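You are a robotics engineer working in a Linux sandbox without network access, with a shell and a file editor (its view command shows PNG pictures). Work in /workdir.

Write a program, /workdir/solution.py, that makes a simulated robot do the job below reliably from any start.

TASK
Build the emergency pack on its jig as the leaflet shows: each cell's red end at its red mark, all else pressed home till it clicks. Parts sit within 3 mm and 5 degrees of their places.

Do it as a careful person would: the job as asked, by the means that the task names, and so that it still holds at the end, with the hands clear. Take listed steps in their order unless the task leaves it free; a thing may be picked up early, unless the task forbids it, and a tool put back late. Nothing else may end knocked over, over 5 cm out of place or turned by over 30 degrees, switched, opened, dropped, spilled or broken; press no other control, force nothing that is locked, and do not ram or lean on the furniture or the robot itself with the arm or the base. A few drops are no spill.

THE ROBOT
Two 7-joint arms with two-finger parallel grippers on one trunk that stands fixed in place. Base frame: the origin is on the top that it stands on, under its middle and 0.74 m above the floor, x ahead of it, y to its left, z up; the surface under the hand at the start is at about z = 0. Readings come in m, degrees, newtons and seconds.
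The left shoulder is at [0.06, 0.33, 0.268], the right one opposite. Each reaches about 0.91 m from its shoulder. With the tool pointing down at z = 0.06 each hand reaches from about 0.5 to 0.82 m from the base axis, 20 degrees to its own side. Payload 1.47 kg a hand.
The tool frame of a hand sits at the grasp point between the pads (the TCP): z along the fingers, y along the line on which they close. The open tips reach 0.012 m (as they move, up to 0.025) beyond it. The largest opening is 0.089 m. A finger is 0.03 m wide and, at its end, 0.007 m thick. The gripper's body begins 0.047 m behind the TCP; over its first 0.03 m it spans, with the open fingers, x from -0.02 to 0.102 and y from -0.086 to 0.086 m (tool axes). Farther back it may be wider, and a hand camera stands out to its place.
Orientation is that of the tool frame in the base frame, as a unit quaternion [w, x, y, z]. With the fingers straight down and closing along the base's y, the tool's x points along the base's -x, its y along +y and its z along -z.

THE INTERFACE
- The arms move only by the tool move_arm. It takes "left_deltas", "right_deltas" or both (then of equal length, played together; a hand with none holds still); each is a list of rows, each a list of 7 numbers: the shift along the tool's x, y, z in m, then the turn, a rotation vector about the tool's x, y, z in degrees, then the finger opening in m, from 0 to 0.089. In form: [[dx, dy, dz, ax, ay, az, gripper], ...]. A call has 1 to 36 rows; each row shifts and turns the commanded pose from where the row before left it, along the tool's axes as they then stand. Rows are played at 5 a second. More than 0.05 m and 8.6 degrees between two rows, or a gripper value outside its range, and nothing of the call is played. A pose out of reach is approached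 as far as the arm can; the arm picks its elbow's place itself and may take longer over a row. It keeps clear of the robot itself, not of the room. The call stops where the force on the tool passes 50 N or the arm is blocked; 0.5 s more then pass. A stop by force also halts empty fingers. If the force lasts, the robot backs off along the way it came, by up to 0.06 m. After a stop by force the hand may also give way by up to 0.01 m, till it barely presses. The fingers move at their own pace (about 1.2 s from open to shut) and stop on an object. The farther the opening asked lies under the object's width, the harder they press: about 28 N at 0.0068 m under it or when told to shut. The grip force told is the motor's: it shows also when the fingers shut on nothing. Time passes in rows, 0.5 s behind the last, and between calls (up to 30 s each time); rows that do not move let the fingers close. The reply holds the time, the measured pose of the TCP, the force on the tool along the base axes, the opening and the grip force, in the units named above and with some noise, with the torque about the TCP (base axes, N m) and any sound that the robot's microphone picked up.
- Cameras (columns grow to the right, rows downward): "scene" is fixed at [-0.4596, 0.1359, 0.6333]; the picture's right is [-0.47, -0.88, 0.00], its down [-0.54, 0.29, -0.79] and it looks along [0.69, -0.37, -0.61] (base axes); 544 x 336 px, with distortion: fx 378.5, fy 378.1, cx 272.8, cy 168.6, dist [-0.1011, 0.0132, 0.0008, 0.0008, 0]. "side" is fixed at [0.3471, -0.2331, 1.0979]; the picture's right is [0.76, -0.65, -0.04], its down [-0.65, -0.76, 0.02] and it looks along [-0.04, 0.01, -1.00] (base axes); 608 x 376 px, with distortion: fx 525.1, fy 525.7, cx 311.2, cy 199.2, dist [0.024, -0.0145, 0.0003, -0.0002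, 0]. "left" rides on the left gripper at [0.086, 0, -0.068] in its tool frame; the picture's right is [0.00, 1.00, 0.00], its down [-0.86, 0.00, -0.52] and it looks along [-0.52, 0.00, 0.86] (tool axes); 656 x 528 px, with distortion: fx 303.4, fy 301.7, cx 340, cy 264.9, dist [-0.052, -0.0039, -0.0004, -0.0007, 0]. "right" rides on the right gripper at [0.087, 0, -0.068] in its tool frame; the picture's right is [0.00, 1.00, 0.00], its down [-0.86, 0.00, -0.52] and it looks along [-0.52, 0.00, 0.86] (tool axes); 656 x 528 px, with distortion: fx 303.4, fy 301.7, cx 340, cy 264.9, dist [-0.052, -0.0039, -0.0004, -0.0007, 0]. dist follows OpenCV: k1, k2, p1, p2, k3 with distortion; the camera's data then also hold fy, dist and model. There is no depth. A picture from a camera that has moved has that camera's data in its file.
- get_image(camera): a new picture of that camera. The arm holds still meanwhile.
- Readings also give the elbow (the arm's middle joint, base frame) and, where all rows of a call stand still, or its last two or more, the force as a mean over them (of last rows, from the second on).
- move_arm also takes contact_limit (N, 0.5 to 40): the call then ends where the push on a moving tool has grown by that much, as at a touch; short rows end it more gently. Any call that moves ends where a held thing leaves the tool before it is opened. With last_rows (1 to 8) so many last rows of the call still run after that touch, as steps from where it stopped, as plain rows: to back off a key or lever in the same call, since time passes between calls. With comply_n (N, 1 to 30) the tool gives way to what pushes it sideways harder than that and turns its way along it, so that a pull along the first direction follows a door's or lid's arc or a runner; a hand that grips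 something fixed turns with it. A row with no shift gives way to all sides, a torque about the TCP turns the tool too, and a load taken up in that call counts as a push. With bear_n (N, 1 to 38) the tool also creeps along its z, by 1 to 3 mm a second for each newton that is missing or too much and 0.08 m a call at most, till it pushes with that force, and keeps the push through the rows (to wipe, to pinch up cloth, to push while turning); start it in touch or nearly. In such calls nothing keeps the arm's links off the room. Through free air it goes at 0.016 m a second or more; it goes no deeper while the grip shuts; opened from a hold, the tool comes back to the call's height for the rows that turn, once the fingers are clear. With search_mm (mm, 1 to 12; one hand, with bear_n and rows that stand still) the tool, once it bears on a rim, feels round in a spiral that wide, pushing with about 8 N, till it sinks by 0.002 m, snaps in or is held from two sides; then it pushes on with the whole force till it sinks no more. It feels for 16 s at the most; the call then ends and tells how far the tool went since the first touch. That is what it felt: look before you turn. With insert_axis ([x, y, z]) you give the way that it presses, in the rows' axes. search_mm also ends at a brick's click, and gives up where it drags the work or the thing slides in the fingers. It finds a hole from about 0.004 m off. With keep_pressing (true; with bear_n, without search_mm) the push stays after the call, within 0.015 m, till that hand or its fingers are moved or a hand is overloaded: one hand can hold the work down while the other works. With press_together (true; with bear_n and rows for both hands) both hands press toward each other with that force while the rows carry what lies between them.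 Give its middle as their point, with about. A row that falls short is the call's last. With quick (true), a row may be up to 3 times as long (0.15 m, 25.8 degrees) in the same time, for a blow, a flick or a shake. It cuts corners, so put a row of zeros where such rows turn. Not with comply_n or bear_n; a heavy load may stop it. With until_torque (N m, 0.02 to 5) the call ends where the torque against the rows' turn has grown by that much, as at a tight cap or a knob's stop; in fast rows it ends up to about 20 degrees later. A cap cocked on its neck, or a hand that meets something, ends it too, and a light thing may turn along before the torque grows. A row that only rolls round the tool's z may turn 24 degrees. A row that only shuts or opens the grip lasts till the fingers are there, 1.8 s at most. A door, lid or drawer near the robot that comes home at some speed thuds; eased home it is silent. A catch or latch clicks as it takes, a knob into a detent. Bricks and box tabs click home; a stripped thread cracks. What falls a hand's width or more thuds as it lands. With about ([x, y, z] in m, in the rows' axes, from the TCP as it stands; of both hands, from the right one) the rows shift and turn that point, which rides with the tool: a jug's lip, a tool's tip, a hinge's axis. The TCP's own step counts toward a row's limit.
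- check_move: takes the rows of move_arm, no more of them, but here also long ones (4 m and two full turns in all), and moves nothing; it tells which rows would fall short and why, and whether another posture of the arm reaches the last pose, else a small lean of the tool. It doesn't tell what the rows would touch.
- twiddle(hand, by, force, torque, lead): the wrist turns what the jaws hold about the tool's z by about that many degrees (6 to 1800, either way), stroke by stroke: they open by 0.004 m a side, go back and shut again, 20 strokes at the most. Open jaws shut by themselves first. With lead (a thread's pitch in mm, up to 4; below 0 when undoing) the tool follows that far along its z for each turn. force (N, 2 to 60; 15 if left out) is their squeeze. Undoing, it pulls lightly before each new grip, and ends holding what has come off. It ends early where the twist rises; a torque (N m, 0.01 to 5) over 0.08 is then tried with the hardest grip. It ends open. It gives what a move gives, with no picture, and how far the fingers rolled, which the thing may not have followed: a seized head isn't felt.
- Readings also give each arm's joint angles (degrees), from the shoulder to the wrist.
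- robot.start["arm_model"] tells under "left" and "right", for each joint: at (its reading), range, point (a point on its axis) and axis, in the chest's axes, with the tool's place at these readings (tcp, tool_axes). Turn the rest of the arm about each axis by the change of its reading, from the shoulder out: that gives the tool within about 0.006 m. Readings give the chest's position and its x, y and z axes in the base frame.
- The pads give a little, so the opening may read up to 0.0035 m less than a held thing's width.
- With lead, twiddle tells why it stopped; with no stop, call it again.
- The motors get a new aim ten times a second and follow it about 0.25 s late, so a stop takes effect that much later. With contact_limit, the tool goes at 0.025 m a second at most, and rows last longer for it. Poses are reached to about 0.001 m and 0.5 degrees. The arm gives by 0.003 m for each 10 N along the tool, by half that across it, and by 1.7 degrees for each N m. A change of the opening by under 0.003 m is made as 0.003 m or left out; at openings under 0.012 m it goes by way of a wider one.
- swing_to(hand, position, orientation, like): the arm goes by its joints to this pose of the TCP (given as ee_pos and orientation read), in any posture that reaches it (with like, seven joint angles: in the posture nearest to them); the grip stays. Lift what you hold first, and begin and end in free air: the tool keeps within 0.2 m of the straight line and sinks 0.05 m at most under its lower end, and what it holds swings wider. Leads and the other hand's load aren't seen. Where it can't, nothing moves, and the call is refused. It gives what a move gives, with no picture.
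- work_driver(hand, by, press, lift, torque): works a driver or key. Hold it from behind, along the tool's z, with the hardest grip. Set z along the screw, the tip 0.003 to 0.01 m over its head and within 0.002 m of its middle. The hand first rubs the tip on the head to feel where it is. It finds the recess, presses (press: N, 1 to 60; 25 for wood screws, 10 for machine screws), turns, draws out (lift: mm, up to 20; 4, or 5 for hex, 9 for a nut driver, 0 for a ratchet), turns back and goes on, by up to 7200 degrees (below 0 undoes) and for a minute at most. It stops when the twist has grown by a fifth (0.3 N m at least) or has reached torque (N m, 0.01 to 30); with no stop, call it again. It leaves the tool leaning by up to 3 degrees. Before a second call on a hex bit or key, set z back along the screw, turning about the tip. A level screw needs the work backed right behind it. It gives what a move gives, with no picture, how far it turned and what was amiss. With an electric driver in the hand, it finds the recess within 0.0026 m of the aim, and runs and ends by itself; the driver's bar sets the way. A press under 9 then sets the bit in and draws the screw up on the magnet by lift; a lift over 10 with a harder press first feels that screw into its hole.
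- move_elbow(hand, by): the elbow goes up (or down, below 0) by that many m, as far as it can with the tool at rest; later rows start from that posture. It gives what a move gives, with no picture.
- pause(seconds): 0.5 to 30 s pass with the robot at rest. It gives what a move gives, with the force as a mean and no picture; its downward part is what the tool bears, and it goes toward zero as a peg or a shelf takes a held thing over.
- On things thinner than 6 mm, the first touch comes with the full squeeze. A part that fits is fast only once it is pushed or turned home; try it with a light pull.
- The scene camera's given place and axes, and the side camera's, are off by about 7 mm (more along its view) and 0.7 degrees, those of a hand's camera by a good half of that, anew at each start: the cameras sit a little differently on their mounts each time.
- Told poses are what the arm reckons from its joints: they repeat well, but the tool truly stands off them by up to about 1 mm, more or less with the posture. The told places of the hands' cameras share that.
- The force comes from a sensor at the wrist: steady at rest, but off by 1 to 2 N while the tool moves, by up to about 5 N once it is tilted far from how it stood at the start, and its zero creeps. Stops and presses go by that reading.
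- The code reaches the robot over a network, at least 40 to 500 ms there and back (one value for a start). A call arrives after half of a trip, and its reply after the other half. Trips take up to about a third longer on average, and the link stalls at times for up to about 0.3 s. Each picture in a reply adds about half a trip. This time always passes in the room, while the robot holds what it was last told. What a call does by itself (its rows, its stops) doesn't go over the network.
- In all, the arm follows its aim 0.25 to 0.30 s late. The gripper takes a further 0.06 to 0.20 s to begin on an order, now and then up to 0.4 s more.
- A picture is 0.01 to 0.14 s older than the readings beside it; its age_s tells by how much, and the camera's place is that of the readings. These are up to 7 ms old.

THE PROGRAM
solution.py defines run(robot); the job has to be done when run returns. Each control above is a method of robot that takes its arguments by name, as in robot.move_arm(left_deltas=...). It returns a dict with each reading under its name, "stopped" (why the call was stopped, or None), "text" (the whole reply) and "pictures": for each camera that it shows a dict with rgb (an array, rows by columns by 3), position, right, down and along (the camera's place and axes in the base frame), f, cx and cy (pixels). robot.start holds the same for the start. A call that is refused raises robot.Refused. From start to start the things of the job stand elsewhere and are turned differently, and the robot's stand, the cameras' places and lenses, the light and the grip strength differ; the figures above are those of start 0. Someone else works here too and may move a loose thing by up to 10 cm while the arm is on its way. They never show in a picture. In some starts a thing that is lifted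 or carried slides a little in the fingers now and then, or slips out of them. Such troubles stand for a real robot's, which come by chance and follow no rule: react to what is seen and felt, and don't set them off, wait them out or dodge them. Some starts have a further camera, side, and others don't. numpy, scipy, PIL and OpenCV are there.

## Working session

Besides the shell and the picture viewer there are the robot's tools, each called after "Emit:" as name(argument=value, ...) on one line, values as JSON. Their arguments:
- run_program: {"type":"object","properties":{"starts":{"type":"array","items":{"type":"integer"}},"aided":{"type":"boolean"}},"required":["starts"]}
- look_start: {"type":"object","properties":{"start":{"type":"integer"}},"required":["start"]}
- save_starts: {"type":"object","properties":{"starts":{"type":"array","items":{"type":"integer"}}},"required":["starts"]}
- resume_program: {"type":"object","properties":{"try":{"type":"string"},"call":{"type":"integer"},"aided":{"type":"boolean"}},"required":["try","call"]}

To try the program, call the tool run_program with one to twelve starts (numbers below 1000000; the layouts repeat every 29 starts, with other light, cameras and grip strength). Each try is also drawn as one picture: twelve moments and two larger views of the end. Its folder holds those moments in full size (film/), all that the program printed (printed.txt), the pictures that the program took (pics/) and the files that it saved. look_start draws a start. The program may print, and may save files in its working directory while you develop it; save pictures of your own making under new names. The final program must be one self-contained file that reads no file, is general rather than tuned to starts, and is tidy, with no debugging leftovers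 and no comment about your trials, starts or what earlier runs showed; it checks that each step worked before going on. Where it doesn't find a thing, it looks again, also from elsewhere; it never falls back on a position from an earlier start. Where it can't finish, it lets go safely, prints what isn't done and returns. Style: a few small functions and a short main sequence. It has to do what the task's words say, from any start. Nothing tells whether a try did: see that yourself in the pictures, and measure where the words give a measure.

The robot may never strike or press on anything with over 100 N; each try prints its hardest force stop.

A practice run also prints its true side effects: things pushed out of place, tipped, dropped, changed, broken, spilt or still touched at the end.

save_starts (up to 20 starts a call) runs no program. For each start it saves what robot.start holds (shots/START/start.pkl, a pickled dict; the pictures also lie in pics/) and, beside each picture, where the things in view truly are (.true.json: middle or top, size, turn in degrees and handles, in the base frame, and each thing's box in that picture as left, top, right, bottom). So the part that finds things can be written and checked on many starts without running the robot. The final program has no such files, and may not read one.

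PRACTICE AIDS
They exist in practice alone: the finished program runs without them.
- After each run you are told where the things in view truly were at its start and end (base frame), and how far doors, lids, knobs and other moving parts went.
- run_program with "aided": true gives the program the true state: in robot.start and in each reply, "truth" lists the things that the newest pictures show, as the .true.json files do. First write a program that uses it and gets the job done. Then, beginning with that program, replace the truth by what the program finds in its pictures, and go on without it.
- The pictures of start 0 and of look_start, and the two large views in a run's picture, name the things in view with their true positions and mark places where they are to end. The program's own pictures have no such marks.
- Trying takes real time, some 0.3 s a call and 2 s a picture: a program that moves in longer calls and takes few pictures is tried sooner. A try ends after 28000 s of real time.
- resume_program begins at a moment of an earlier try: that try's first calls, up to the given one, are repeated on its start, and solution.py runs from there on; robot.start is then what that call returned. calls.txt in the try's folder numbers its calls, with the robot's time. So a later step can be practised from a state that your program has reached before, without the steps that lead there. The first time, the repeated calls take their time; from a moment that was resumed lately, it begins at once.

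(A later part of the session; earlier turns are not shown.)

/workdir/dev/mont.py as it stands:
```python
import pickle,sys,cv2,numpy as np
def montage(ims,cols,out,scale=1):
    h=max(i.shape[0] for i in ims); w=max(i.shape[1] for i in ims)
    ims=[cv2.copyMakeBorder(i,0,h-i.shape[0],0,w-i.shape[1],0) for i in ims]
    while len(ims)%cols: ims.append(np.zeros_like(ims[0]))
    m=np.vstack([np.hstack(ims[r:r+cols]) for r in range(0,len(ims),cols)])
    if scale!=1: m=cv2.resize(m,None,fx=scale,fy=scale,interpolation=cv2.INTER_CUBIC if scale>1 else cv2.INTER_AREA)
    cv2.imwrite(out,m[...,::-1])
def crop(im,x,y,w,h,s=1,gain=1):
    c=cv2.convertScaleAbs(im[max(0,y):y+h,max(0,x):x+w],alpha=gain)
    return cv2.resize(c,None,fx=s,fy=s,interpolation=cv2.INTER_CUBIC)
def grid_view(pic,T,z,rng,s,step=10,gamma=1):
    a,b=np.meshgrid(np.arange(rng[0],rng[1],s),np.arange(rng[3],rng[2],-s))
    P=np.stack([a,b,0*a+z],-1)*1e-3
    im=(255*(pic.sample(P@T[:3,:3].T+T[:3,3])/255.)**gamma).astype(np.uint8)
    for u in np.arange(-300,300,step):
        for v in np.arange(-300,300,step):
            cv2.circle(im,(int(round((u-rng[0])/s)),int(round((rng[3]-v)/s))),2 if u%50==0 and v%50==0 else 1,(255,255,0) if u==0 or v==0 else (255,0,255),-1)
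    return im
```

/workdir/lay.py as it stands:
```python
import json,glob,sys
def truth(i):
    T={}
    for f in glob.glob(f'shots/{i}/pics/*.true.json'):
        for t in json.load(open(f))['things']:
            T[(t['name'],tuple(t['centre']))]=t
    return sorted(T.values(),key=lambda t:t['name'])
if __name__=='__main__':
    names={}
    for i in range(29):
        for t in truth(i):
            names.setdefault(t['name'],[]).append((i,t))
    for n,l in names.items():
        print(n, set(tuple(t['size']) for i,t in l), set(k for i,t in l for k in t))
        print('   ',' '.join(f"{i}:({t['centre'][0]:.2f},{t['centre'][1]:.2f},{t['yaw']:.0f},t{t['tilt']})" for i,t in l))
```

```bash
cd /workdir && cat src/f_plan.py src/g_work.py
```

```text
# ---------------------------------------------------------------- planning how to take and put a part

LIFT = .036
AWKWARD = 3.5  # the cost above which it pays to move a part to a better place first
TIP_FROM, TIP_TO = 15, -64  # the pitch of the hand in taking a part that lies on its side, and in standing it up
LEANS = np.array([down() @ turn(*axis * angle) for axis in np.eye(3)[:2] for angle in range(-80, 81, 4)])

Plan = collections.namedtuple('Plan', 'purpose cost arm pose grasp width goal')


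def pinch(point, yaw, pitch, floor, width, back=0.):
    """The tool with its fingertips over a point, or back from it toward the camera, their lowest corner at floor."""
    tips = shift(point[0], point[1], floor + .0143 * abs(np.sin(np.radians(pitch)))) @ turn(z=yaw) @ shift(x=-back)
    return tips @ down(0, pitch) @ shift(z=-tip_reach(width))


def span(thing, yaw):
    """How wide a thing is for fingers whose camera faces along yaw."""
    return np.ptp(moved(turn(z=-yaw), thing.corners)[:, 1])


def best_grasps(purpose, bench, thing, tools, width, extra=0., twins=(np.eye(4),)):
    """For each arm that can take a thing with one of these tool poses, given for each of its twins, the best way."""
    others = [other for other in bench.things if other is not thing]
    for arm in bench.arms:
        cost = arm.costs(tools, width + SLACK, others, LIFT)[1] + (extra(arm) if callable(extra) else extra)
        if cost.min() < np.inf:
            pose = thing.pose @ twins[cost.argmin() * len(twins) // len(tools)]
            yield Plan(purpose, cost.min(), arm, pose, inverse(pose) @ tools[cost.argmin()], width, None)


def seating_plans(bench, thing, seat):
    """Ways to take an upright thing so that the same hold brings it into its seat."""
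    kind = thing.kind
    pitches, offsets = ((0, -12, 12, -28, 28), (0, -.04, .04, -.08, .08)) if kind is CASE else ((0, -12, 12), [0])
    ways = np.array(list(itertools.product((0, 180), pitches, offsets)))
    grasps = np.array([pinch(kind.hold + (along, 0, 0), kind.facing + side, pitch, kind.hold[2], kind.width)
                       for side, pitch, along in ways])

    def at_seat(arm):
        cost = arm.costs(seat @ grasps, kind.width + SLACK, [], LIFT)[1] + abs(ways[:, 1:]) @ (1 / 8, 12)
        return np.concatenate([cost + 2 * abs(twin[2, 0]) for twin in kind.twins])

    tools = np.concatenate([thing.pose @ twin @ grasps for twin in kind.twins])
    return best_grasps('seat', bench, thing, tools, kind.width, at_seat, kind.twins)


def tipping_plans(bench, thing):
    """Ways to take a small thing by the corners of the pads, so that a quarter turn brings its top further up."""
    top, floor = thing.pose[:3, 2], 1.3 * MM if thing.kind.small else thing.middle[2]
    for way in [top] if abs(top[2]) < .7 else [side * thing.pose[:3, axis] for axis in (0, 1) for side in (-1, 1)]:
        yaw = heading(-way)
        back = .0165 - span(thing, yaw + 90) / 2
        tools = [pinch(thing.middle, yaw, TIP_FROM, floor, span(thing, yaw), back)]
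        yield from best_grasps('tip', bench, thing, tools, span(thing, yaw))


def righted(thing, grasp, width):
    """The most nearly upright pose in which a held thing touches the bench while the hand stays clear of it."""
    hand, held = hand_balls(width + SLACK), inverse(grasp)
    lowest = (LEANS[:, 2, :3] @ hand[:, :3].T - hand[:, 3]).min(1)
    free = (LEANS[:, 2, :3] @ moved(held, thing.kind.shape.corners).T).min(1) < lowest - 4 * MM
    return resting(thing.kind.shape, LEANS[np.argmax((LEANS @ held)[:, 2, 2] + 2 * free)] @ held)[0]


def turning_plans(bench, thing):
    """Ways to take a large thing that lies upset, so that it can be let go leaning toward upright."""
    level = heading(thing.pose[:3, np.argmin(abs(thing.pose[2, :2]))])
    floor = max(0, thing.corners[:, 2].min(), thing.corners[:, 2].max() - .03) + 2 * MM
    for yaw in (level, level + 90):
        width, length = span(thing, yaw), span(thing, yaw + 90)
        if width + SLACK < OPEN:
            ways = np.array(list(itertools.product((0, 180), range(-60, 41, 20), (.016, .024, .032), (0, .014))))
            tools = np.array([pinch(thing.middle, yaw + side, pitch, floor + higher * (pitch == 0), width,
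                                    np.sign(pitch) * (length / 2 - inset)) for side, pitch, inset, higher in ways])
            grasps, body = inverse(thing.pose) @ tools, np.array([ball for ball in hand_balls(width) if ball[3] > .009])
            room = clearance(np.array([np.c_[moved(tool, body[:, :3]), body[:, 3]] for tool in tools]), thing.pieces())
            tilt = np.where(room > 3 * MM, np.arccos([.999 * righted(thing, grasp, width)[2, 2] for grasp in grasps]), 9)
            cost = 7 * np.maximum(tilt, .5) + abs(ways[:, 1:]) @ (1 / 40, -50, 0)
            yield from best_grasps('turn', bench, thing, tools, width, np.where(tilt < 1.3, cost - cost.min() + tilt, np.inf))


def moving_plans(bench, thing):
    """Ways to take a thing just to put it elsewhere: the hand may lean far, and be askew or off its middle."""
    kind, corners = thing.kind, thing.corners
    usual, lowest = moved(thing.pose, kind.hold)[2] + 3.5 * MM * (kind is BOARD), max(corners[:, 2].min(), 0) + 1.5 * MM
    level = heading(thing.pose[:3, np.argmin(abs(thing.pose[2, :2]))])
    pitches, heights = (range(-60, 41, 20), (0, 3.5, 7)) if thing.stray else (range(-60, 41, 10), [0])
    offsets = range(-2, 3) if thing.stray or kind is CELL else range(-1, 2)
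    ways = np.array(list(itertools.product((0, 180), pitches, offsets, heights)))
    for skew in range(0, 180, 18):
        frame = turn(z=level + skew)
        floor = lowest if kind.small or kind is CELL and abs(frame[:3, 1] @ thing.pose[:3, 1]) > .9 else usual
        solid = moved(inverse(frame), corners[corners[:, 2] > floor])
        middle, (length, width, _) = (solid.min(0) + solid.max(0)) / 2, np.ptp(solid, axis=0)
        if width + SLACK < OPEN:
            stride = .04 if length > .1 else .005 if kind.small else .0065
            tools = [pinch(moved(frame, middle + (along * stride, 0, 0)), level + skew + side, pitch, floor + higher * MM,
                           width, -np.clip(.3 * pitch, -9, 9) * MM) for side, pitch, along, higher in ways]
            askew = abs(np.sin(np.radians(2 * skew))) * (len(kind.twins) < 12)
            yield from best_grasps('move', bench, thing, tools, width, abs(ways[:, 1:]) @ (1 / 40, .6, .25) + 1.5 * askew)


def next_plans(bench, thing, seat):
    righting = turning_plans if thing.kind in UPSETS else tipping_plans
    return sorted(seating_plans(bench, thing, seat) if thing.upright else righting(bench, thing), key=lambda plan: plan.cost)


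def outcome(thing, plan):
    """The pose near the origin in which a thing is set down by a plan, and the pose in which it comes to rest."""
    tool, shape = thing.pose @ plan.grasp, thing.kind.shape
    if plan.purpose != 'turn':
        pitches = (TIP_FROM - TIP_TO, 90) if plan.purpose == 'tip' else (0, 0)
        return resting(shape, *[tool @ turn(y=pitch) @ inverse(plan.grasp) for pitch in pitches])
    posed = righted(thing, plan.grasp, plan.width)
    edge, axis = min(moved(posed, shape.corners), key=lambda corner: corner[2]), np.cross(posed[:3, 2], (0, 0, 1))
    fall = turn(*axis / (np.linalg.norm(axis) + 1e-9) * heading((posed[2, 2], np.linalg.norm(axis))))
    return posed, shift(*edge) @ fall @ shift(*-edge) @ posed


def with_goal(bench, thing, seat, plan, limit):
    """The plan with a free spot to put the thing on, from which the next step costs less than limit; or None."""
    posed, ended = outcome(thing, plan)
    extent = np.concatenate([moved(pose, thing.kind.shape.frame()) for pose in (posed, ended)])
    others = [other for other in bench.things if other is not thing]
    hand = hand_balls(plan.width + SLACK)
    hand = moved(posed @ plan.grasp, hand[:, :3]) - hand[:, 3:] * (0, 0, 1)
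    hand = hand[hand[:, 2] < hand[:, 2].min() + .03]
    random, squares = np.random.default_rng(bench.failures), bench.squares.reshape(-1, 3)
    squares = squares[abs(np.linalg.norm(squares[:, :2] - plan.arm.chain.foot, axis=1) - .48) < .24]
    spots = planar(*squares[random.integers(len(squares), size=4000), :2].T, random.uniform(0, 360, 4000))
    room = np.minimum(bench.openness(spots, extent, thing) - .02, bench.openness(spots, hand, thing) - .012)
    places = spots[:, :3, 3]
    dislike = sum(np.linalg.norm(places - end, axis=1) for end in (thing.middle, bench.jig.middle))
    dislike += 4 * (.15 - clearance(balls_at(places + (0, 0, .1)), bench.tall, .15)) + 8 * np.maximum(0, .15 - places[:, 0])
    keep = np.flatnonzero(room > 0)[np.argsort((dislike + (.6 + bench.failures) * random.random(len(spots)))[room > 0])[:200]]
    if not len(keep):
        return None
    cost = plan.arm.costs(spots[keep] @ posed @ plan.grasp, plan.width + SLACK, others, LIFT)[1]
    cost += 1.5 * dislike[keep] + np.maximum(0, 1 - room[keep] / .03)
    plans = []
    for rank, i in enumerate(np.argsort(cost)[:80]):
        if cost[i] < np.inf and not (plans and (rank > 12 or cost[i] > min(plan.cost for plan in plans) - .5)):
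            then = [step.cost for step in next_plans(bench, Thing(thing.kind, spots[keep[i]] @ ended), seat)]
            plans += [plan._replace(cost=cost[i] + c, goal=spots[keep[i]] @ posed) for c in then[:1] if c < limit]
    return min(plans, key=lambda plan: plan.cost, default=None)


def choose_plan(bench, thing, seat):
    """How to go on with a thing: to its seat, upright, or to a better place."""
    direct = [] if thing.stray and thing.kind.small and not thing.sure else next_plans(bench, thing, seat)

    def options():
        yield from (plan for plan in direct if plan.cost < AWKWARD)
        moves = sorted(moving_plans(bench, thing), key=lambda plan: plan.cost)
        yield from sorted(direct + [plan._replace(cost=plan.cost + 1) for plan in moves[:6]], key=lambda plan: plan.cost)

    limit = direct[0].cost - .7 if thing.upright and direct else np.inf
    for plan in options():
        plan = plan if plan.purpose == 'seat' else with_goal(bench, thing, seat, plan, limit)
        if plan:
            return plan
    bench.explore(bench.jig.middle)
    raise Trouble(f'no way was found to take the {thing.kind.name}')


# ---------------------------------------------------------------- taking and putting

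def hover(arm, tool, height):
    """Swings to this height over a tool pose."""
    q, cost = arm.costs([tool], arm.opening, [], height, -1)
    if cost[0] == np.inf or arm.room(q, [TOP], arm.opening)[0] < .01:
        raise Trouble(f'the {arm.name} arm cannot reach the place')
    arm.swing(q[0])


def take(bench, thing, plan):
    """Takes a thing as planned and lifts it."""
    arm, thing.pose = plan.arm, plan.pose
    arm.prepare_grip(plan.width + SLACK)
    hover(arm, thing.pose @ plan.grasp, LIFT)
    thing.sure = False
    for _ in range(3):
        before, picture = thing.pose, arm.picture()
        pose, support = settle(thing, [picture], (10, 5, 3, 2), (3, 3, 0, 0, 0, 8 * (len(thing.kind.twins) < 12)))
        log('over', thing.kind.name, np.multiply(gap(before, pose), (1e3, 1)), support, presence(picture, thing, pose))  #dev
        if (support - .15 if thing.kind.small else presence(picture, thing, pose)) < .25 * .75 ** bench.failures:
            raise Trouble(f'the {thing.kind.name} is no longer where it was seen')
        thing.pose = pose
        arm.line(bench.over(pose @ plan.grasp, LIFT - .012))
        if gap(before, pose)[0] < 2.5 * MM:
            break
    log_truth(bench, thing)  #dev
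    arm.line(thing.pose @ plan.grasp, .004, contact_limit=6)
    if gap(arm.pose, thing.pose @ plan.grasp)[0] > 2.5 * MM:
        raise Trouble(f'the fingers met something on the way to the {thing.kind.name}')
    arm.grip(0)
    if not (.006 if plan.purpose in ('move', 'turn') else plan.width - 4.5 * MM) < arm.width < 1.14 * plan.width:
        arm.grip(plan.width + SLACK)
        raise Trouble(f'the fingers did not close on the {thing.kind.name}')
    arm.load, arm.held, arm.holding = thing, inverse(arm.pose) @ thing.pose, (arm.width, arm.squeeze)
    bench.loose.remove(thing)
    bench.bare |= bench.footprint(thing)
    arm.rise(LIFT)


def release(arm, tool, slack=.01):
    """Lets go of the held thing. The hand springs aside then, so it returns to the tool pose before it rises."""
    thing, arm.load = arm.load, None
    thing.pose = arm.pose @ arm.held
    arm.grip(min(arm.width + slack, OPEN))
    arm.aim = arm.pose
    if abs((inverse(tool) @ arm.pose)[1, 3]) > slack / 8:
        arm.line(raised(tool, MM))
    arm.rise(LIFT)
    return thing


def put(bench, arm, goal):
    """Sets the held thing down on the bench."""
    tool = goal @ inverse(arm.held)
    hover(arm, tool, LIFT)
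    if not arm.line(raised(tool, 3 * MM), .004, contact_limit=6)['stopped']:
        arm.line(raised(tool, -2 * MM), .0007, contact_limit=4)
    thing = release(arm, arm.pose)
    thing.sure = not thing.stray
    bench.loose.append(thing)


def clear_hands(bench):
    """Brings the hands up into free air, and puts what they hold back where it was taken."""
    for arm in bench.arms:
        if arm.pose[2, 3] < .09:
            arm.rise(.1 - arm.pose[2, 3], contact_limit=15)
        if arm.load:
            put(bench, arm, arm.load.pose)


# ---------------------------------------------------------------- seating

PLAY = 2.2 * MM  # a part that is this close above its seat has entered it


def measure_hold(arm, picture):
    """How the held thing sits in the fingers; it may have slid along them or, more rarely, turned between them."""
    tool, around = inverse(arm.mount @ arm.correction), shift(z=tip_reach(arm.width) - .006)

    def fit(slide, sigma, reaches, doubt):
        def held(x):
            return around @ nudge(x) @ shift(z=slide * MM) @ inverse(around) @ arm.held

        x, support = adjust([(picture, arm.load)], lambda x: [tool @ held(x)], sigma, reaches)
        return support - doubt - .15 * min(abs(x[0]), 1.2), held(x)

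    fits = [fit(slide, (.5, .5, .6, 0, 0, .5), (6, 3, 2), .012 * abs(slide) + .08 * (slide < 0))
            for slide in np.arange(-7.5, 11 if arm.load.kind.small else 18, 2.5)]
    merit, pose = max(*fits, fit(0, (4, .5, 4, .3, 6, .5), (24, 12, 6, 3, 2), .22), key=lambda fit: fit[0])
    log('hold', (inverse(around) @ pose @ inverse(arm.held) @ around)[:3, 3] * 1e3, rotation_vector(pose @ inverse(arm.held)), merit)  #dev
    if merit < .05 or not arm.load.kind.small and presence(picture, arm.load, arm.pose @ pose) < .12:
        raise Trouble(f'the {arm.load.kind.name} is not in the fingers as it should be')
    return pose


def measure_seat(bench, pictures, step):
    """Where a step's seat is, going by the edges of the jig in the pictures."""
    jig, support = settle(bench.jig, pictures, (6, 3, 2), (.7, .7, .6, .15, .15, .3))
    log('parent', np.r_[(inverse(bench.jig.pose) @ jig)[:3, 3] * 1e3, rotation_vector(inverse(bench.jig.pose) @ jig), [0] * 6], support)  #dev
    return jig @ inverse(bench.jig.pose) @ bench.seat(step) if support > .4 else bench.seat(step)


def line_up(bench, arm, step):
    """Brings the held part just over its seat; returns the pose of the tool with the part home."""
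    tool, pictures = bench.seat(step) @ inverse(arm.held), []
    top = max(thing.corners[:, 2].max() for thing in (bench.jig, *bench.seated))
    height = top + .018 - bench.seat(step)[2, 3]
    hover(arm, tool, height)
    for _ in range(3):
        pictures.append(arm.picture())
        before, arm.held = tool, measure_hold(arm, pictures[-1])
        tool = measure_seat(bench, pictures, step) @ inverse(arm.held)
        arm.line(raised(tool, height))
        if np.less(gap(before, tool), (2.5 * MM, 2)).all():
            break
    arm.line(raised(tool, step.kind.entry + 3 * MM), .004, contact_limit=5)
    log('aim', (inverse(tool) @ arm.pose)[:3, 3] * 1e3, rotation_vector(inverse(tool) @ arm.pose))  #dev
    return tool


def press(arm, tool, forces):
    """Presses harder and harder until there is a click, or the tool is past where the part would be home."""
    for force in forces:
        if not arm.bench.clicked and arm.above(tool) > -2 * MM:
            arm.bear(force)
            log('press', force, (inverse(tool) @ arm.pose)[:3, 3] * 1e3, rotation_vector(inverse(tool) @ arm.pose))  #dev


def enter(arm, tool, kind):
    """Goes down with the held part and, if it lands on a rim, feels for its seat; False if something is in the way."""
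    firm = kind.clicks and not kind.let_go
    rim = kind.inside if not firm else -PLAY if kind.socket else PLAY
    arm.line(raised(tool, kind.let_go or -2 * MM), .001, contact_limit=3)
    touch = arm.pose
    log('touch', (inverse(tool) @ arm.pose)[:3, 3] * 1e3)  #dev
    if arm.above(tool) > kind.entry + 4.5 * MM:
        return False
    if arm.above(tool) > rim:
        press(arm, tool, (10, 17) if firm else (9,))
    if not arm.bench.clicked and arm.above(touch) > -1.5 * MM and arm.above(tool) > rim:
        arm.bear(2)
        arm.stay(4, bear_n=12 if firm else 9, search_mm=4, insert_axis=(-arm.pose[2, :3]).tolist())
        log('search', (inverse(tool) @ arm.pose)[:3, 3] * 1e3, rotation_vector(inverse(tool) @ arm.pose))  #dev
        aside = (arm.pose - tool)[:2, 3]
        arm.line(shift(*aside * max(0, 1 - MM / np.linalg.norm(aside)), arm.above(tool)) @ tool)
    return True


def push_home(arm, tool, kind):
    """Presses the held part in and eases off, or holds it where it is to be let go; returns the tool's pose there."""
    if kind.let_go and not arm.bench.clicked:
        while arm.above(tool) < kind.let_go - .7 * MM and arm.aim[2, 3] < tool[2, 3] + .012:
            arm.rise(kind.let_go - arm.above(tool))
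        return arm.pose
    press(arm, tool, (17, 24, 30, 36) if kind.clicks else ())
    arm.bear(18)
    log('home', (inverse(tool) @ arm.pose)[:3, 3] * 1e3, rotation_vector(inverse(tool) @ arm.pose))  #dev
    home = arm.pose
    arm.bear(2)
    return home


def height_left(arm, tool):
    """How far the held part still is above its seat; it may have slid up between the fingers."""
    if arm.bench.clicked:
        return 0.
    if arm.load.kind.let_go:
        return arm.above(tool)
    seat = tool @ arm.held
    arm.held = measure_hold(arm, arm.picture())
    log('engaged', (arm.pose @ arm.held - seat)[:3, 3] * 1e3)  #dev
    return (arm.pose @ arm.held - seat)[2, 3]


def press_on_top(bench, thing):
    """Presses a part home with the shut fingertips; returns the arm, and whether the top is felt at its height."""
    kind, ways = thing.kind, np.array(list(itertools.product((0, 180), (0, -8, 8, -16, 16))))
    tools = [thing.pose @ pinch(kind.hold, kind.facing + side, pitch, kind.shape.high[2], 0) for side, pitch in ways]

    def extra(arm):
        return abs(ways[:, 1]) / 5 + [gap(arm.pose, tool)[1] / 180 for tool in tools] + arm.parked

    for plan in sorted(best_grasps('press', bench, thing, tools, 0, extra), key=lambda plan: plan.cost):
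        arm, top = plan.arm, thing.pose @ plan.grasp
        arm.prepare_grip(0)
        hover(arm, top, LIFT - .01)
        arm.line(raised(top, kind.entry + 3 * MM), .004, contact_limit=5)
        arm.line(raised(top, -4 * MM), .001, contact_limit=3)
        log('top touch', (inverse(top) @ arm.pose)[:3, 3] * 1e3)  #dev
        if arm.above(top) < kind.entry + 3 * MM:
            arm.bear(11)
            press(arm, top, (20, 26, 32, 38) if kind.clicks else ())
            arm.bear(20)
        height = arm.above(top)
        log('top height', height * 1e3)  #dev
        arm.bear(2)
        arm.rise(LIFT)
        arm.prepare_grip(kind.width + SLACK)
        return arm, -3 * MM < height < 1.7 * MM
    raise Trouble(f'no hand can press on the {kind.name}')


def sits_well(bench, picture, thing, parent):
    """Whether a picture shows a part down in its place."""
    views = [(picture, each) for each in {bench.jig: 0, parent: 0, thing: 0}]
    around = shift(*thing.middle)

    def pose(each, x):
        return around @ nudge(x) @ nudge(x[6:] * (each is thing)) @ inverse(around) @ each.pose

    x, _ = adjust(views, lambda x: [inverse(picture.camera) @ pose(each, x) for _, each in views],
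                  (.7, .7, .6, .15, .15, .3, .4, .4, 3, 2, 2, 1), (10, 5, 3, 2))
    log('sits', x[:6], x[6:], presence(picture, thing, pose(thing, x)))  #dev
    level = x[8] < (4 if bench.clicked else 2.5) and np.linalg.norm(x[9:]) < 5
    return level and presence(picture, thing, pose(thing, x)) > .25


def is_home(bench, thing, parent, arm):
    """Whether a part gives two signs out of three: its click, its look from an arm above it, its height to the touch."""
    if arm and (bench.clicked or not thing.kind.clicks) and sits_well(bench, arm.picture(), thing, parent):
        return True
    arm, felt = press_on_top(bench, thing)
    signs = [felt, bench.clicked or not thing.kind.clicks]
    return all(signs) or any(signs) and sits_well(bench, arm.picture(), thing, parent)


def confirm(bench, step, arm=None):
    """Counts the part in a step's seat as fitted if it is home, and as astray if it is not."""
    thing = Thing(step.kind, bench.seat(step))
    bench.seated.append(thing)
    with contextlib.suppress(Trouble):
        if is_home(bench, thing, bench.parent(step), arm):
            return
    thing.stray = True
    bench.loose.append(bench.seated.pop())
    raise Trouble(f'the {step.kind.name} is not home')


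def seat_part(bench, arm, step):
    """Puts the held part into its seat, presses it home and checks it."""
    bench.clicked = False
    for _ in range(3):
        tool = line_up(bench, arm, step)
        if enter(arm, tool, step.kind):
            home = push_home(arm, tool, step.kind)
            height = height_left(arm, tool)
            if height < step.kind.inside:
                release(arm, home, .003 if max(height, 0) < step.kind.let_go / 2 else .01)
                return confirm(bench, step, arm if height < 1.2 * MM else None)
        arm.rise(.015)
    raise Trouble(f'the {step.kind.name} did not go into its seat')


def fell_in(thing, seat):
    """Whether a part lies so far in its seat that it only needs pressing."""
    corners = thing.kind.shape.corners
    offsets = [abs(moved(thing.pose @ twin, corners) - moved(seat, corners)).max(0) for twin in thing.kind.twins]
    return np.less(offsets, (3 * MM, 3 * MM, thing.kind.inside)).all(1).any()


# ---------------------------------------------------------------- the job

def fit_part(bench, step):
    """Finds the part for a step and seats it, standing it up or moving it first where that is needed."""
    bench.failures, bench.clicked, seat = 0, False, bench.seat(step)
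    for _ in range(16):
        try:
            clear_hands(bench)
            thing = bench.find(step)
            if fell_in(thing, seat):
                bench.loose.remove(thing)
                return confirm(bench, step)
            plan = choose_plan(bench, thing, seat)
            log_plan(bench, thing, plan)  #dev
            take(bench, thing, plan)
            if plan.purpose == 'seat':
                return seat_part(bench, plan.arm, step)
            put(bench, plan.arm, plan.goal)
            thing.stray = plan.purpose == 'turn'
        except Trouble as trouble:
            print(f'Trying again: {trouble}.')
            bench.failures += 1
            log_failure(bench, trouble)  #dev
    raise Trouble(f'the {step.kind.name} could not be fitted')


def prepare(bench):
    bench.find_jig()
    bench.make_room()
    bench.calibrate()
    bench.survey()


def withdraw(bench):
    """Leaves the hands empty and clear of the work."""
    with contextlib.suppress(Failure, bench.robot.Refused):
        clear_hands(bench)
    for arm in bench.arms:
        with contextlib.suppress(Failure, bench.robot.Refused):
            if arm.load:
                arm.rise(-arm.pose[2, 3], step=.004, contact_limit=5)
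                release(arm, arm.pose)
            if arm.rest is not None:
                arm.park()


def run(robot):
    bench = Bench(robot)
    try:
        prepare(bench)
        for step in STEPS[len(bench.seated):]:
            log_state(bench)  #dev
            fit_part(bench, step)
        print('The pack is built.')
    except (Failure, robot.Refused) as failure:
        print(f'Stopped: {failure}. Not fitted:', ', '.join(step.kind.name for step in STEPS[len(bench.seated):]))
    withdraw(bench)
```

```bash
cd /workdir; cat dev/hooks.py | head -220; cat dev/lib.py; cat dev/brief.sh dev/show.sh
```

```text
# ---------------------------------------------------------------- dev hooks
import pickle, time, base64, zlib, traceback
np.set_printoptions(suppress=True, linewidth=200)
DEV = dict(calls=0, pics=[], states={}, truth=None, t=0., resume=None, stop=99)
ALL = {k.name: k for k in (*KINDS, JIG, LEAFLET)}


LOG = open('log.txt', 'w', buffering=1)


def log(*a):
    print(f"[{DEV['calls']}]", *[np.round(v, 2) if isinstance(v, (float, np.ndarray, np.floating)) else v for v in a], file=LOG)


def pack(t):
    return t and (t.kind.name, t.pose.copy(), t.distance, t.score, t.sure, t.stray, t.lead)


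def unpack(p):
    if p is None:
        return None
    t = Thing(ALL[p[0]], *p[1:4]); t.sure = p[4]; t.stray = len(p) > 5 and p[5]; t.lead = p[6] if len(p) > 6 else .2
    return t


def dump(bench, grids=True):
    return dict(jig=pack(bench.jig), leaflet=pack(bench.leaflet), loose=[pack(t) for t in bench.loose], seated=[pack(t) for t in bench.seated],
                seen=bench.seen.copy() if grids else None, bare=bench.bare.copy() if grids else None, failures=bench.failures, clicked=bench.clicked,
                arms=[dict({k: getattr(a, k) for k in ('opening', 'held', 'rest', 'correction', 'errors', 'mount', 'q', 'pose', 'aim', 'width', 'chain_data', 'holding')}, trail=a.trail[-12:], refused=list(a.refused), load=pack(a.load)) for a in bench.arms])


def restore(robot, s):
    bench = object.__new__(globals().get('_Bench', Bench))
    bench.robot, bench.arms = robot, []
    for name, d in zip(('left', 'right'), s['arms']):
        a = Arm.__new__(Arm); a.__dict__.update(d); a.robot, a.name, a.bench, a.load = robot, name, bench, unpack(d['load'])
        a.aim = d.get('aim', a.pose); a.errors = d.get('errors', np.zeros(7)); a.trail = list(d.get('trail', [])); a.refused = list(d.get('refused', [])); a.holding = d.get('holding', a.width); a.squeeze = 28; a.stops = 0; a.chain = Chain(*a.chain_data); bench.arms.append(a)
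    bench.stand = stand_blocks([arm.chain.foot for arm in bench.arms])
    bench.grid = np.stack(np.meshgrid(*[np.arange(SQUARE / 2 - half, half, SQUARE) for half in BENCH], [0]), -1)[:, :, 0]
    bench.jig, bench.leaflet, bench.failures, bench.seen, bench.bare = unpack(s['jig']), unpack(s['leaflet']), s['failures'], s['seen'], s['bare']
    bench.falls = {}
    bench.misses, bench.clicked = 0, s.get('clicked', False)
    bench.loose, bench.seated = [unpack(p) for p in s['loose']], [unpack(p) for p in s['seated']]
    return bench


def log_picture(arm, picture):
    DEV['pics'].append(dict(dump(arm.bench, False), call=DEV['calls'], arm=arm.name))


def log_swing(arm, q, reply):
    if reply['stopped'] or abs(arm.q - q).max() > .3:
        log('SWING', arm.name, np.degrees(arm.q - q), reply["stopped"])


def notes(reply):
    skip = ('time_s', 'left_', 'right_', 'chest', 'truth', 'left joints', 'right joints', 'stops so far')
    return ' | '.join(l for l in reply['text'].split('\n') if l.strip() and not l.startswith(skip)).replace('the force on the tool changed by as much as was asked; the commanded pose now lies on the row\'s line, as far along as the tool got', 'touch')[:420]


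def log_move(arm, rows, options, reply):
    extra = notes(reply)
    log('   ', arm.name[0], len(rows), np.sum(rows, 0)[:3] * 1e3, {k: v for k, v in options.items() if k not in ('insert_axis', 'comply_n')} or '', 'z', arm.pose[2, 3] * 1e3, 'e', ((inverse(arm.aim) @ arm.pose)[:3, 3] * 1e3).round(1),
        'F', arm.force, 'w', arm.width * 1e3, reply[arm.name + '_grasp_force'], extra)


def log_things(bench):
    log('things', ' '.join(f"{t.kind.name[:4]}({t.middle[0]*1e3:.0f},{t.middle[1]*1e3:.0f},{t.score:.2f})" for t in bench.loose if not getattr(t, 'told', 0)))
    for t in bench.loose:
        t.told = 1


def log_guesses(guesses):
    log('guess', ' '.join(f"{t.kind.name[:4]}:{t.score:.2f}/{t.pose[2,2]:.0f}/{heading(t.pose[:,2]):.0f}" for t in guesses[:4]))


def log_truth(bench, thing):
    truth = DEV['truth']
    truth = truth.get('things') if isinstance(truth, dict) else truth
    if truth:
        t = min(truth, key=lambda t: np.linalg.norm(np.subtract(t['centre'], thing.middle)))
        log('truth', t['name'], (np.subtract(t['centre'], thing.middle)) * 1e3, 'yaw', t['yaw'], heading(thing.pose[:, 0]), 'tilt', t.get('tilt'))


def log_located(thing, seat):
    log('located', *([thing.kind.name, thing.middle * 1e3, 'from seat', (inverse(seat) @ thing.pose)[:3, 3] * 1e3, rotation_vector(inverse(seat) @ thing.pose), thing.score, thing.sure] if thing else [None]))
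    if thing:
        log_truth(None, thing)


def log_plan(bench, thing, plan):
    log('plan', thing.kind.name, plan.purpose, plan.arm.name, plan.cost, 'at', thing.middle * 1e3, 'pitch', np.degrees(np.arcsin((plan.pose @ plan.grasp)[2, 0])), '' if plan.goal is None else plan.goal[:3, 3] * 1e3)


def log_failure(bench, trouble):
    DEV['fails'] = DEV.get('fails', 0) + 1
    DEV['states'][DEV['calls']] = dump(bench)
    log('FAILURE', DEV['fails'], trouble)
    if DEV['fails'] >= DEV.get('maxfail', 99):
        raise SystemExit


def log_state(bench):
    DEV['states'][DEV['calls']] = dump(bench)
    log('STATE', len(bench.seated), STEPS[len(bench.seated)][0].name, 't', DEV['t'], 'cpu', time.process_time())
    if len(bench.seated) >= DEV['stop']:
        raise SystemExit


class Counted:
    def __init__(self, robot):
        self.robot = robot

    def __getattr__(self, name):
        f = getattr(self.robot, name)
        if name in ('start', 'Refused'):
            return f

        def call(**k):
            reply = f(**k)
            DEV['calls'] += 1
            DEV['t'] = reply.get('time_s', DEV['t'])
            DEV['truth'] = reply.get('truth') or DEV['truth']
            return reply
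        return call


_run, _prepare, _arm_init = run, prepare, Arm.__init__


def _init(self, robot, name, bench):
    self.chain_data = robot.start['arm_model'][name], np.array(robot.start['chest position'])
    _arm_init(self, robot, name, bench)


Arm.__init__ = _init


_Bench = Bench


def prepare(bench):
    if not DEV['resume']:
        _prepare(bench)


def Bench(robot):
    if DEV['resume']:
        DEV['calls'], s = pickle.loads(zlib.decompress(base64.b64decode(DEV['resume'])))
        DEV['start'] = s
        return restore(robot, s)
    return _Bench(robot)


def run(robot):
    try:
        _run(Counted(robot))
    except SystemExit:
        pass
    except Exception:
        print(traceback.format_exc()); log(traceback.format_exc())
    log('END t', DEV['t'], 'cpu', time.process_time()); print('calls', DEV['calls'], 't', DEV['t'], 'cpu', round(time.process_time()))
    pickle.dump(DEV, open('dev.pkl', 'wb'))


_sits_well = sits_well


def sits_well(bench, picture, thing, parent):
    ok = _sits_well(bench, picture, thing, parent)
    log_truth(bench, thing)
    if thing.kind.name in DEV.get('top', []):
        DEV['top'].remove(thing.kind.name)
        return False
    return ok


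_line_up = line_up


def line_up(bench, arm, step):
    n = len(bench.seated)
    mode = DEV.get('drop', '').ljust(15, '-')[n]
    if mode != '-' and n not in DEV.setdefault('dropped', []):
        DEV['dropped'].append(n)
        rng = np.random.default_rng(n + int(abs(bench.jig.pose[0, 3]) * 1e4))
        tool = bench.seat(step) @ inverse(arm.held)
        top = max(t.corners[:, 2].max() for t in (bench.jig, *bench.seated))
        height = top + .012 - bench.seat(step)[2, 3]
        hover(arm, tool, height)
        if mode == 'a':
            arm.line(raised(tool, rng.uniform(step.kind.entry + .002, height)), .004)
        else:
            d = bench.jig.pose[:3, :3] @ (rng.uniform(-.04, .04), rng.uniform(-.035, .035), 0)
            arm.line(spun(raised(tool, height + rng.uniform(0, .012)), tool[:3, 3], d[0], d[1], rng.uniform(-25, 25)))
        load, arm.load = arm.load, None
        arm.grip(min(OPEN, arm.width + .02))
        log('DROP', mode, step.kind.name)
        load.pose, load.stray = arm.pose @ arm.held, True
        load.pose[2, 3] = .01
        bench.loose.append(load)
        raise Trouble('dropped for practice')
    return _line_up(bench, arm, step)
import sys,pickle,time,glob,json,os; sys.path.insert(0,'/workdir/dev'); sys.path.insert(0,'/workdir')
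from mont import *
import lay
for f in sorted(glob.glob('/workdir/src/*.py')): exec(compile(open(f).read(),f,'exec'))
def paint(pic): return (PALETTE[pic.classes]).astype(np.uint8)
def draw(im,pic,thing,col=(255,0,255),s=1,off=(0,0)):
    L=inverse(pic.camera)@thing.pose; pts,n,ch=outline(pic,thing,L)
    for p in pic.pixels(moved(L,pts)): cv2.circle(im,tuple(int(v) for v in np.round(((p-off+.5)*s-.5)*16)),12,col,-1,cv2.LINE_AA,4)
    return im
def zoom(pic,things,s=3,pad=20,gamma=1,around=None):
    px=np.concatenate([pic.project(moved(t.pose,t.kind.shape.frame())) for t in (around or things)])
    lo=np.clip(px.min(0)-pad,0,600).astype(int); hi=np.clip(px.max(0)+pad,10,700).astype(int)
    im=cv2.resize((255*(pic.rgb[lo[1]:hi[1],lo[0]:hi[0]].clip(0,255)/255)**gamma).astype(np.uint8),None,fx=s,fy=s,interpolation=cv2.INTER_CUBIC)
    for t,c in zip(things,[(255,0,255),(0,255,255),(255,255,0)]*9): draw(im,pic,t,c,s,lo)
    return im
exec(open('/workdir/dev/nolog.py').read())
class Fake:
    class Refused(Exception): pass
    def __init__(s,i): s.start=pickle.load(open(f'/workdir/shots/{i}/start.pkl','rb'))
def true_jig(i):
    cells=[t for t in lay.truth(i) if 'cell' in t['name']]
    return shift(*np.mean([t['centre'] for t in cells],0)[:2])@turn(z=cells[0]['yaw'])@shift(-.255,.11)
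def true_leaflet(i):
    t=[t for t in lay.truth(i) if 'leaf' in t['name']][0]
    return shift(*t['centre'][:2])@turn(z=t['yaw'])@shift(y=-.0965)
class Sim(Fake):
    """kinematics only"""
    def __init__(s,i): Fake.__init__(s,i); s.state={k:v for k,v in s.start.items() if k!='pictures'}; s.state['stopped']=None; s.state['text']=''; s.n=0
    def put(s,hand,q):
        T=s.bench.arms[hand=='right'].chain.forward(q)[0][0]; x,y,z,w=Rotation.from_matrix(T[:3,:3]).as_quat()
        s.state.update({hand+'_ee_pos':T[:3,3],hand+'_orientation':[w,x,y,z],hand+'_joint angles':np.degrees(q)}); return s.state
    def swing_to(s,hand,position,orientation,like): s.n+=1; return s.put(hand,np.radians(like))
    def move_arm(s,left_deltas=None,right_deltas=None,**k):
        hand='left' if left_deltas else 'right'; a=s.bench.arms[hand=='right']; T=a.pose
        for r in left_deltas or right_deltas: T=T@shift(*r[:3])@turn(*r[3:6])
        s.state[hand+'_opening']=r[6]
        return s.put(hand,a.chain.solve(T,a.q)[0][0])
def sim_bench(i):
    r=Sim(i); r.bench=B=Bench(r); return B
KEY={'case':CASE,'board':BOARD,'fuse':FUSE,'relay':RELAY,'green lamp':GREEN,'orange':ORANGE,'cord':CORD,'cell':CELL,'lid':LID,'cover':COVER,'lens':LENS,'button':BUTTON}
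def kind_of(n): return next((k for s,k in KEY.items() if s in n),None)
def true_bench(i,rng=None):
    B=sim_bench(i); B.jig=Thing(JIG,true_jig(i)); B.leaflet=Thing(LEAFLET,true_leaflet(i)@LEAN); B.make_room()
    for t in lay.truth(i):
        k=kind_of(t['name'])
        if k:
            rest=k.rests[1 if k is FUSE else 2 if k in(GREEN,ORANGE,CORD) else 0]
            B.loose.append(Thing(k,shift(*t['centre'][:2])@turn(z=t['yaw']+(rng.integers(4)*90 if rng and k.socket else 0))@rest))
    sq=B.squares; balls=np.c_[sq.reshape(-1,3),np.zeros(B.bare.size)][:,None]
    B.bare=(clearance(balls,[t.block() for t in B.things]+B.tall).reshape(B.bare.shape)>.01)&(abs(B.grid[...,0])<.5)&(abs(B.grid[...,1]+.05)<.3); B.seen[:]=True
    return B
_h={}; _src=open('/workdir/dev/hooks.py').read(); exec(_src[:_src.index('LOG =')]+_src[_src.index('def pack('):_src.index('def log_picture(')])
class Run:
    def __init__(s,r,st='*'):
        s.dir=glob.glob(f'/workdir/runs/{int(r):03d}_start{st}')[0]; s.D=pickle.load(open(s.dir+'/dev.pkl','rb'))
        s.files=[f for f in sorted(glob.glob(s.dir+'/pics/*.png')) if not os.path.basename(f).startswith('000')]
        s.files.sort(key=lambda f:int(os.path.basename(f).split('_')[0])); s.files=s.files[-len(s.D['pics']):]
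        s.calls=[p['call'] for p in s.D['pics']]
    def data(s,call):
        f=s.files[s.calls.index(call)]; d=json.load(open(f[:-4]+'.json')); d['rgb']=cv2.imread(f)[...,::-1].copy(); return d
    def get(s,call,dress=True):
        st=s.D['pics'][s.calls.index(call)]; B=restore(None,st); arm=B.arms[st['arm']=='right']
        B.seen,B.bare=np.zeros((2,*B.grid.shape[:2]),bool)
        pic=Picture(s.data(call)); pic.told=pic.camera; pic.camera=arm.pose@arm.mount@arm.correction
        if dress: B.dress(pic,arm)
        return B,arm,pic
def full(pic,things,s=1):
    im=cv2.resize(pic.rgb.clip(0,255).astype(np.uint8),None,fx=s,fy=s,interpolation=cv2.INTER_CUBIC)
    for t,c in zip(things,[(255,0,255),(0,255,255),(255,255,0)]*9): draw(im,pic,t,c,s)
    return im
def rawpic(run,name,B=None):
    f=f'/workdir/runs/{run}/pics/{name}'; d=json.load(open(f+'.json')); d['rgb']=cv2.imread(f+'.png')[...,::-1].copy(); p=Picture(d)
    if B:
        a=B.arms[name.endswith('right')]; a.pose=p.camera@inverse(a.mount); a.q=a.chain.solve(a.pose)[0][0]; a.other.q=a.other.rest; B.dress(p,a)
    return p
d=${1:+runs/$1}; d=${d:-$(ls -d runs/* | tail -1)}; echo $d; grep -a "STATE\|UPSET\|FAIL\| plan \|located\|truth\|over \|REFUSED\|SWING\|Error" $d/log.txt | cut -c1-${W:-150}
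#!/bin/bash
# show.sh RUN FROM TO [all]
if [ -n "$4" ]; then F='^$'; else F='^\[[0-9]*\]     [lr] '; fi
grep -av "$F" /workdir/runs/$1/log.txt | awk -F'[][]' -v a=$2 -v b=$3 '$2>=a && $2<=b' | uniq | cut -c1-${W:-200}
```

```bash
cd /workdir && grep -n "STATE\|FAIL\|TROUBLE\|PLAN\|plan" runs/052_start193/log.txt | tail -30 | cut -c1-220
```

```text
266:[304] plan orange terminal tip left 1.02 at [388.39 258.96   6.5 ] pitch -15.0 [424.67 220.72   1.11]
274:[313] FAILURE 1 the orange terminal slipped out of the fingers
292:[329] plan orange terminal tip left 1.83 at [372.12 251.25   6.5 ] pitch -15.0 [537.2  293.47   1.11]
309:[350] plan orange terminal seat left 0.67 at [536.96 294.11   8.02] pitch -0.0 
337:[373] STATE 6 cord grip t 670.8 cpu 46.38
342:[377] plan cord grip move left 0.31 at [159.34 -16.6    6.  ] pitch -0.0 [229.19 -10.22   6.  ]
358:[396] plan cord grip tip left 1.05 at [238.13 -12.17   6.  ] pitch -15.0 [ 298.01 -114.61    1.01]
376:[418] plan cord grip seat left 0.0 at [ 297.7 -112.7    8.5] pitch -0.0 
407:[445] STATE 7 cord grip t 803.0 cpu 52.79
413:[453] plan cord grip tip left 1.18 at [480.35  87.38   6.  ] pitch -15.0 [404.03 228.31   1.01]
429:[473] plan cord grip seat left 0.0 at [404.25 228.59   8.5 ] pitch -0.0 
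459:[500] STATE 8 cell t 901.1 cpu 57.38
463:[504] plan cell seat left 0.0 at [ 274.24 -214.21   14.95] pitch -0.0 
488:[525] STATE 9 cell t 939.4 cpu 59.08
492:[530] plan cell seat left 1.22 at [ 279.29 -262.16   14.95] pitch -30.0 
516:[551] STATE 10 cell t 984.5 cpu 61.18
520:[555] plan cell seat left 0.0 at [ 284.87 -309.78   14.95] pitch -0.0 
545:[576] STATE 11 lid t 1021.4 cpu 62.99
549:[580] plan lid seat left 0.0 at [ 458.2  -215.37   15.  ] pitch -0.0 
576:[602] STATE 12 cover t 1066.8 cpu 64.96
580:[607] plan cover move left 0.53 at [ 200.57 -287.87   14.98] pitch -20.0 [246.13 -91.39   0.  ]
589:[618] FAILURE 2 the cover slipped out of the fingers
637:[635] plan cover turn right 2.03 at [ 173.76 -240.69   13.58] pitch -40.0 [ 449.25 -242.15   25.38]
697:[666] plan cover turn right 1.61 at [ 406.75 -192.81   14.13] pitch -40.0 [ 485.14 -266.12   25.46]
700:[670] FAILURE 3 the cover is no longer where it was seen
787:[738] plan cover turn right 2.19 at [ 405.99 -192.81   14.05] pitch -40.0 [ 502.48 -221.61   25.14]
847:[769] plan cover turn right 2.51 at [ 506.86 -290.4    14.  ] pitch -40.0 [ 423.02 -492.14   25.33]
943:[904] FAILURE 4 no cover was found
1002:[1014] FAILURE 5 no cover was found
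1058:[1114] FAILURE 6 no cover was found
```

```bash
cd /workdir && W=170 dev/show.sh 052_start193 602 800 | grep -v "stray" | cut -c1-170; W=170 dev/show.sh 052_start193 769 800 | grep stray
```

```text
[602] sits [ 0.24  0.41 -0.75  0.09  0.01  0.06] [-0.33 -0.02  0.56 -0.18  0.03 -0.08] 0.92
[602] truth long pack lid [-0.71  0.25  0.3 ] yaw -84.0 -83.82 tilt 0
[602] STATE 12 cover t 1066.8 cpu 64.96
[607] things cove(201,-288,0.81)
[607] plan cover move left 0.53 at [ 200.57 -287.87   14.98] pitch -20.0 [246.13 -91.39   0.  ]
[612] over cover [1.1  0.22] 0.83 0.9
[613] truth grey terminal cover [0.29 0.54 0.02] yaw 125.0 124.61 tilt 0
[618] SWING left [ -8.93   1.98   1.01 -31.47  27.5   16.58  89.54] stopped (left hand): the held thing left the tool; the commanded pose is now the measured one
[618] FAILURE 2 the cover slipped out of the fingers
[625] located cover [ 173.6  -240.51   14.18] from seat [ 323.59 -213.07   15.46] [  55.69 -170.51    0.17] 0.83 False
[625] truth grey terminal cover [ 0.4  -0.49  0.82] yaw 132.0 132.35 tilt 180
[635] located cover [ 173.76 -240.69   13.58] from seat [ 323.71 -212.76   14.85] [  55.71 -170.62    1.32] 1.11 False
[635] truth grey terminal cover [ 0.24 -0.31  1.42] yaw 132.0 132.34 tilt 180
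[635] plan cover turn right 2.03 at [ 173.76 -240.69   13.58] pitch -40.0 [ 449.25 -242.15   25.38]
[639] over cover [2.48 0.9 ] 0.53 0.61
[640] truth grey terminal cover [1.46 1.85 1.42] yaw 132.0 131.44 tilt 180
[660] located cover [ 406.07 -192.64   13.82] from seat [300.88  23.17  15.09] [ 135.06 -118.73    0.2 ] 0.79 False
[660] truth grey terminal cover [-0.07 -0.36  1.18] yaw -166.0 -166.46 tilt 180
[666] located cover [ 406.75 -192.81   14.13] from seat [300.92  24.31  15.4 ] [ 133.71 -118.92    2.93] 0.86 False
[666] truth grey terminal cover [-0.75 -0.19  0.87] yaw -166.0 -167.13 tilt 180
[666] plan cover turn right 1.61 at [ 406.75 -192.81   14.13] pitch -40.0 [ 485.14 -266.12   25.46]
[670] over cover [1.07 0.42] 0.39 0.15
[670] FAILURE 3 the cover is no longer where it was seen
[679] located None
[679] things 
[681] things 
[683] things 
[687] things 
[689] things 
[691] things 
[694] things 
[697] things 
[701] things 
[703] things 
[707] things 
[713] things 
[717] things 
[720] things 
[728] located cover [ 406.54 -194.01   14.87] from seat [302.3   23.97  16.13] [177.61  11.45  -0.31] 0.56 False
[728] truth grey terminal cover [-0.54  1.01  0.13] yaw -166.0 -76.46 tilt 180
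[738] located cover [ 405.99 -192.81   14.05] from seat [301.05  23.1   15.32] [ 135.01 -118.62    0.2 ] 0.9 False
[738] truth grey terminal cover [ 0.01 -0.19  0.95] yaw -166.0 -166.43 tilt 180
[738] plan cover turn right 2.19 at [ 405.99 -192.81   14.05] pitch -40.0 [ 502.48 -221.61   25.14]
[742] over cover [1.88 0.18] 0.49 0.27
[743] truth grey terminal cover [ 0.95 -1.82  0.95] yaw -166.0 -166.25 tilt 180
[763] located cover [ 506.65 -290.01   13.96] from seat [408.48 112.75  15.24] [ 125.9  -128.24    0.53] 1.02 False
[763] truth grey terminal cover [-0.65  0.01  1.04] yaw -175.0 -174.88 tilt 180
[769] located cover [ 506.86 -290.4    14.  ] from seat [408.85 113.04  15.27] [ 125.72 -128.13    1.27] 0.88 False
[769] truth grey terminal cover [-0.86  0.4   1.  ] yaw -175.0 -174.92 tilt 180
[769] plan cover turn right 2.51 at [ 506.86 -290.4    14.  ] pitch -40.0 [ 423.02 -492.14   25.33]
[772] over cover [1.27 0.82] 0.83 0.78
[773] truth grey terminal cover [-0.85  1.67  1.  ] yaw -175.0 -175.74 tilt 180
[776] REFUSED it found no way there; nothing moved [ 22.9  22.4   1.4 121.2 -44.3  61.2 -39.5] [ 12.86  44.88 -30.01  65.33 -31.76 139.98 128.12]
[793] located None
[793] things 
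[795] things 
[797] things 
[799] things 
[769]   stray 0 [350.72 103.99  28.68] [ 0.  0. -0.] -0.25 0.0
[769]   stray 1 [350.72 103.99  32.18] [ 0.  0. -0.] -0.24 0.0
[769]   stray 2 [350.72 103.99  35.67] [ 0.  0. -0.] -0.27 0.0
[769]   stray 3 [345.3   99.08  18.63] [ 28.75 -14.44   5.41] -0.14 0.0
[769]   stray 4 [352.13 105.21  33.52] [ 18.77 -13.83   3.04] -0.15 0.0
[769]   stray 5 [345.27 106.96  30.14] [ 17.68 -14.65   3.25] -0.15 0.0
[769]   stray 6 [ 508.81 -280.25   12.7 ] [ -27.01 -121.32 -109.89] 0.36 0.15
[769]   stray 7 [ 505.31 -287.54   12.92] [  8.49 144.52  91.9 ] 0.37 0.19
[769]   stray 8 [ 504.77 -291.4     9.73] [ 46.59 -41.91 -84.19] 0.41 0.13
[769]   stray 9 [ 506.89 -290.39   13.9 ] [ 125.83 -128.32    0.99] 0.55 0.7
[769]   stray 10 [ 506.86 -290.4    14.  ] [ 125.72 -128.13    1.27] 0.56 0.7
[769]   stray 11 [ 506.86 -290.41   14.08] [ 125.61 -127.99    1.53] 0.56 0.69
[769]   stray 12 [ 505.26 -289.59   16.79] [-125.55    1.42   -0.36] 0.31 0.32
[769]   stray 13 [ 511.32 -288.74    8.43] [-46.59 -88.45 141.92] 0.35 0.18
[769]   stray 14 [ 506.9  -292.5    14.49] [-123.15    0.46    9.54] 0.33 0.21
[769]   stray 15 [ 515.45 -290.94    3.04] [-61.29  68.56  46.6 ] 0.38 0.14
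[769]   stray 16 [ 521.61 -288.96   -1.23] [ 69.15  69.23 -70.04] 0.38 0.33
[769]   stray 17 [ 509.   -303.85   -1.19] [ 1.19 89.91 -1.01] 0.32 0.28
[769]   stray 18 [ 508.88 -292.41   19.15] [ -91.18 -106.43  -53.01] 0.33 0.12
[769]   stray 19 [ 495.98 -289.85   31.24] [-78.29 -65.64 -75.35] 0.43 0.13
[769]   stray 20 [ 496.04 -289.72   30.71] [-78.44 -64.88 -75.99] 0.42 0.12
[793]   stray 0 [350.72 103.99  28.68] [ 0.  0. -0.] -0.23 0.0
[793]   stray 1 [350.72 103.99  32.18] [ 0.  0. -0.] -0.23 0.0
[793]   stray 2 [350.72 103.99  35.67] [ 0.  0. -0.] -0.23 0.0
[793]   stray 3 [348.31 108.34  23.39] [ -6.89 -13.18   8.8 ] -0.15 0.0
[793]   stray 4 [343.14 102.3   26.73] [ -5.89 -13.33   3.  ] -0.15 0.0
[793]   stray 5 [343.21 104.16  30.64] [ -5.22 -13.02   1.  ] -0.15 0.0
[793]   stray 6 [ 349.45 -496.48   -5.63] [ 65.33 -69.21 -58.15] 0.24 0.27
[793]   stray 7 [ 353.58 -501.31   -3.2 ] [ 55.48 -58.71 -71.57] 0.29 0.21
[793]   stray 8 [ 349.16 -495.14   -5.51] [ 62.35 -67.63 -60.15] 0.22 0.28
[793]   stray 9 [ 354.1  -511.58   16.33] [ 131.44 -118.62   17.14] 0.41 0.28
[793]   stray 10 [ 354.09 -511.58   16.05] [ 131.17 -118.53   17.38] 0.41 0.28
[793]   stray 11 [ 354.01 -511.42   15.63] [ 130.73 -118.66   18.6 ] 0.38 0.28
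[793]   stray 12 [ 348.18 -502.58   -6.3 ] [-87.39 -51.06  76.44] 0.25 0.11
[793]   stray 13 [ 358.08 -503.91    0.53] [-71.04 -90.7   65.32] 0.24 0.18
[793]   stray 14 [ 347.38 -498.22   -4.55] [-79.99 -68.14  84.6 ] 0.23 0.27
[793]   stray 15 [ 351.55 -510.86    2.45] [-20.55  39.07   1.79] 0.28 0.12
[793]   stray 16 [ 353.86 -511.5     3.2 ] [-35.13  46.    -9.67] 0.32 0.13
[793]   stray 17 [ 354.55 -513.08   -5.39] [-62.38  36.12  56.06] 0.27 0.06
[793]   stray 18 [ 353.56 -512.63   22.48] [ -95.95 -107.34  -39.82] 0.33 0.24
[793]   stray 19 [ 353.59 -496.23   27.46] [  7.44 -85.98   0.28] 0.22 0.18
[793]   stray 20 [ 353.52 -497.7    28.14] [  8.28 -89.64   3.35] 0.31 0.18
```

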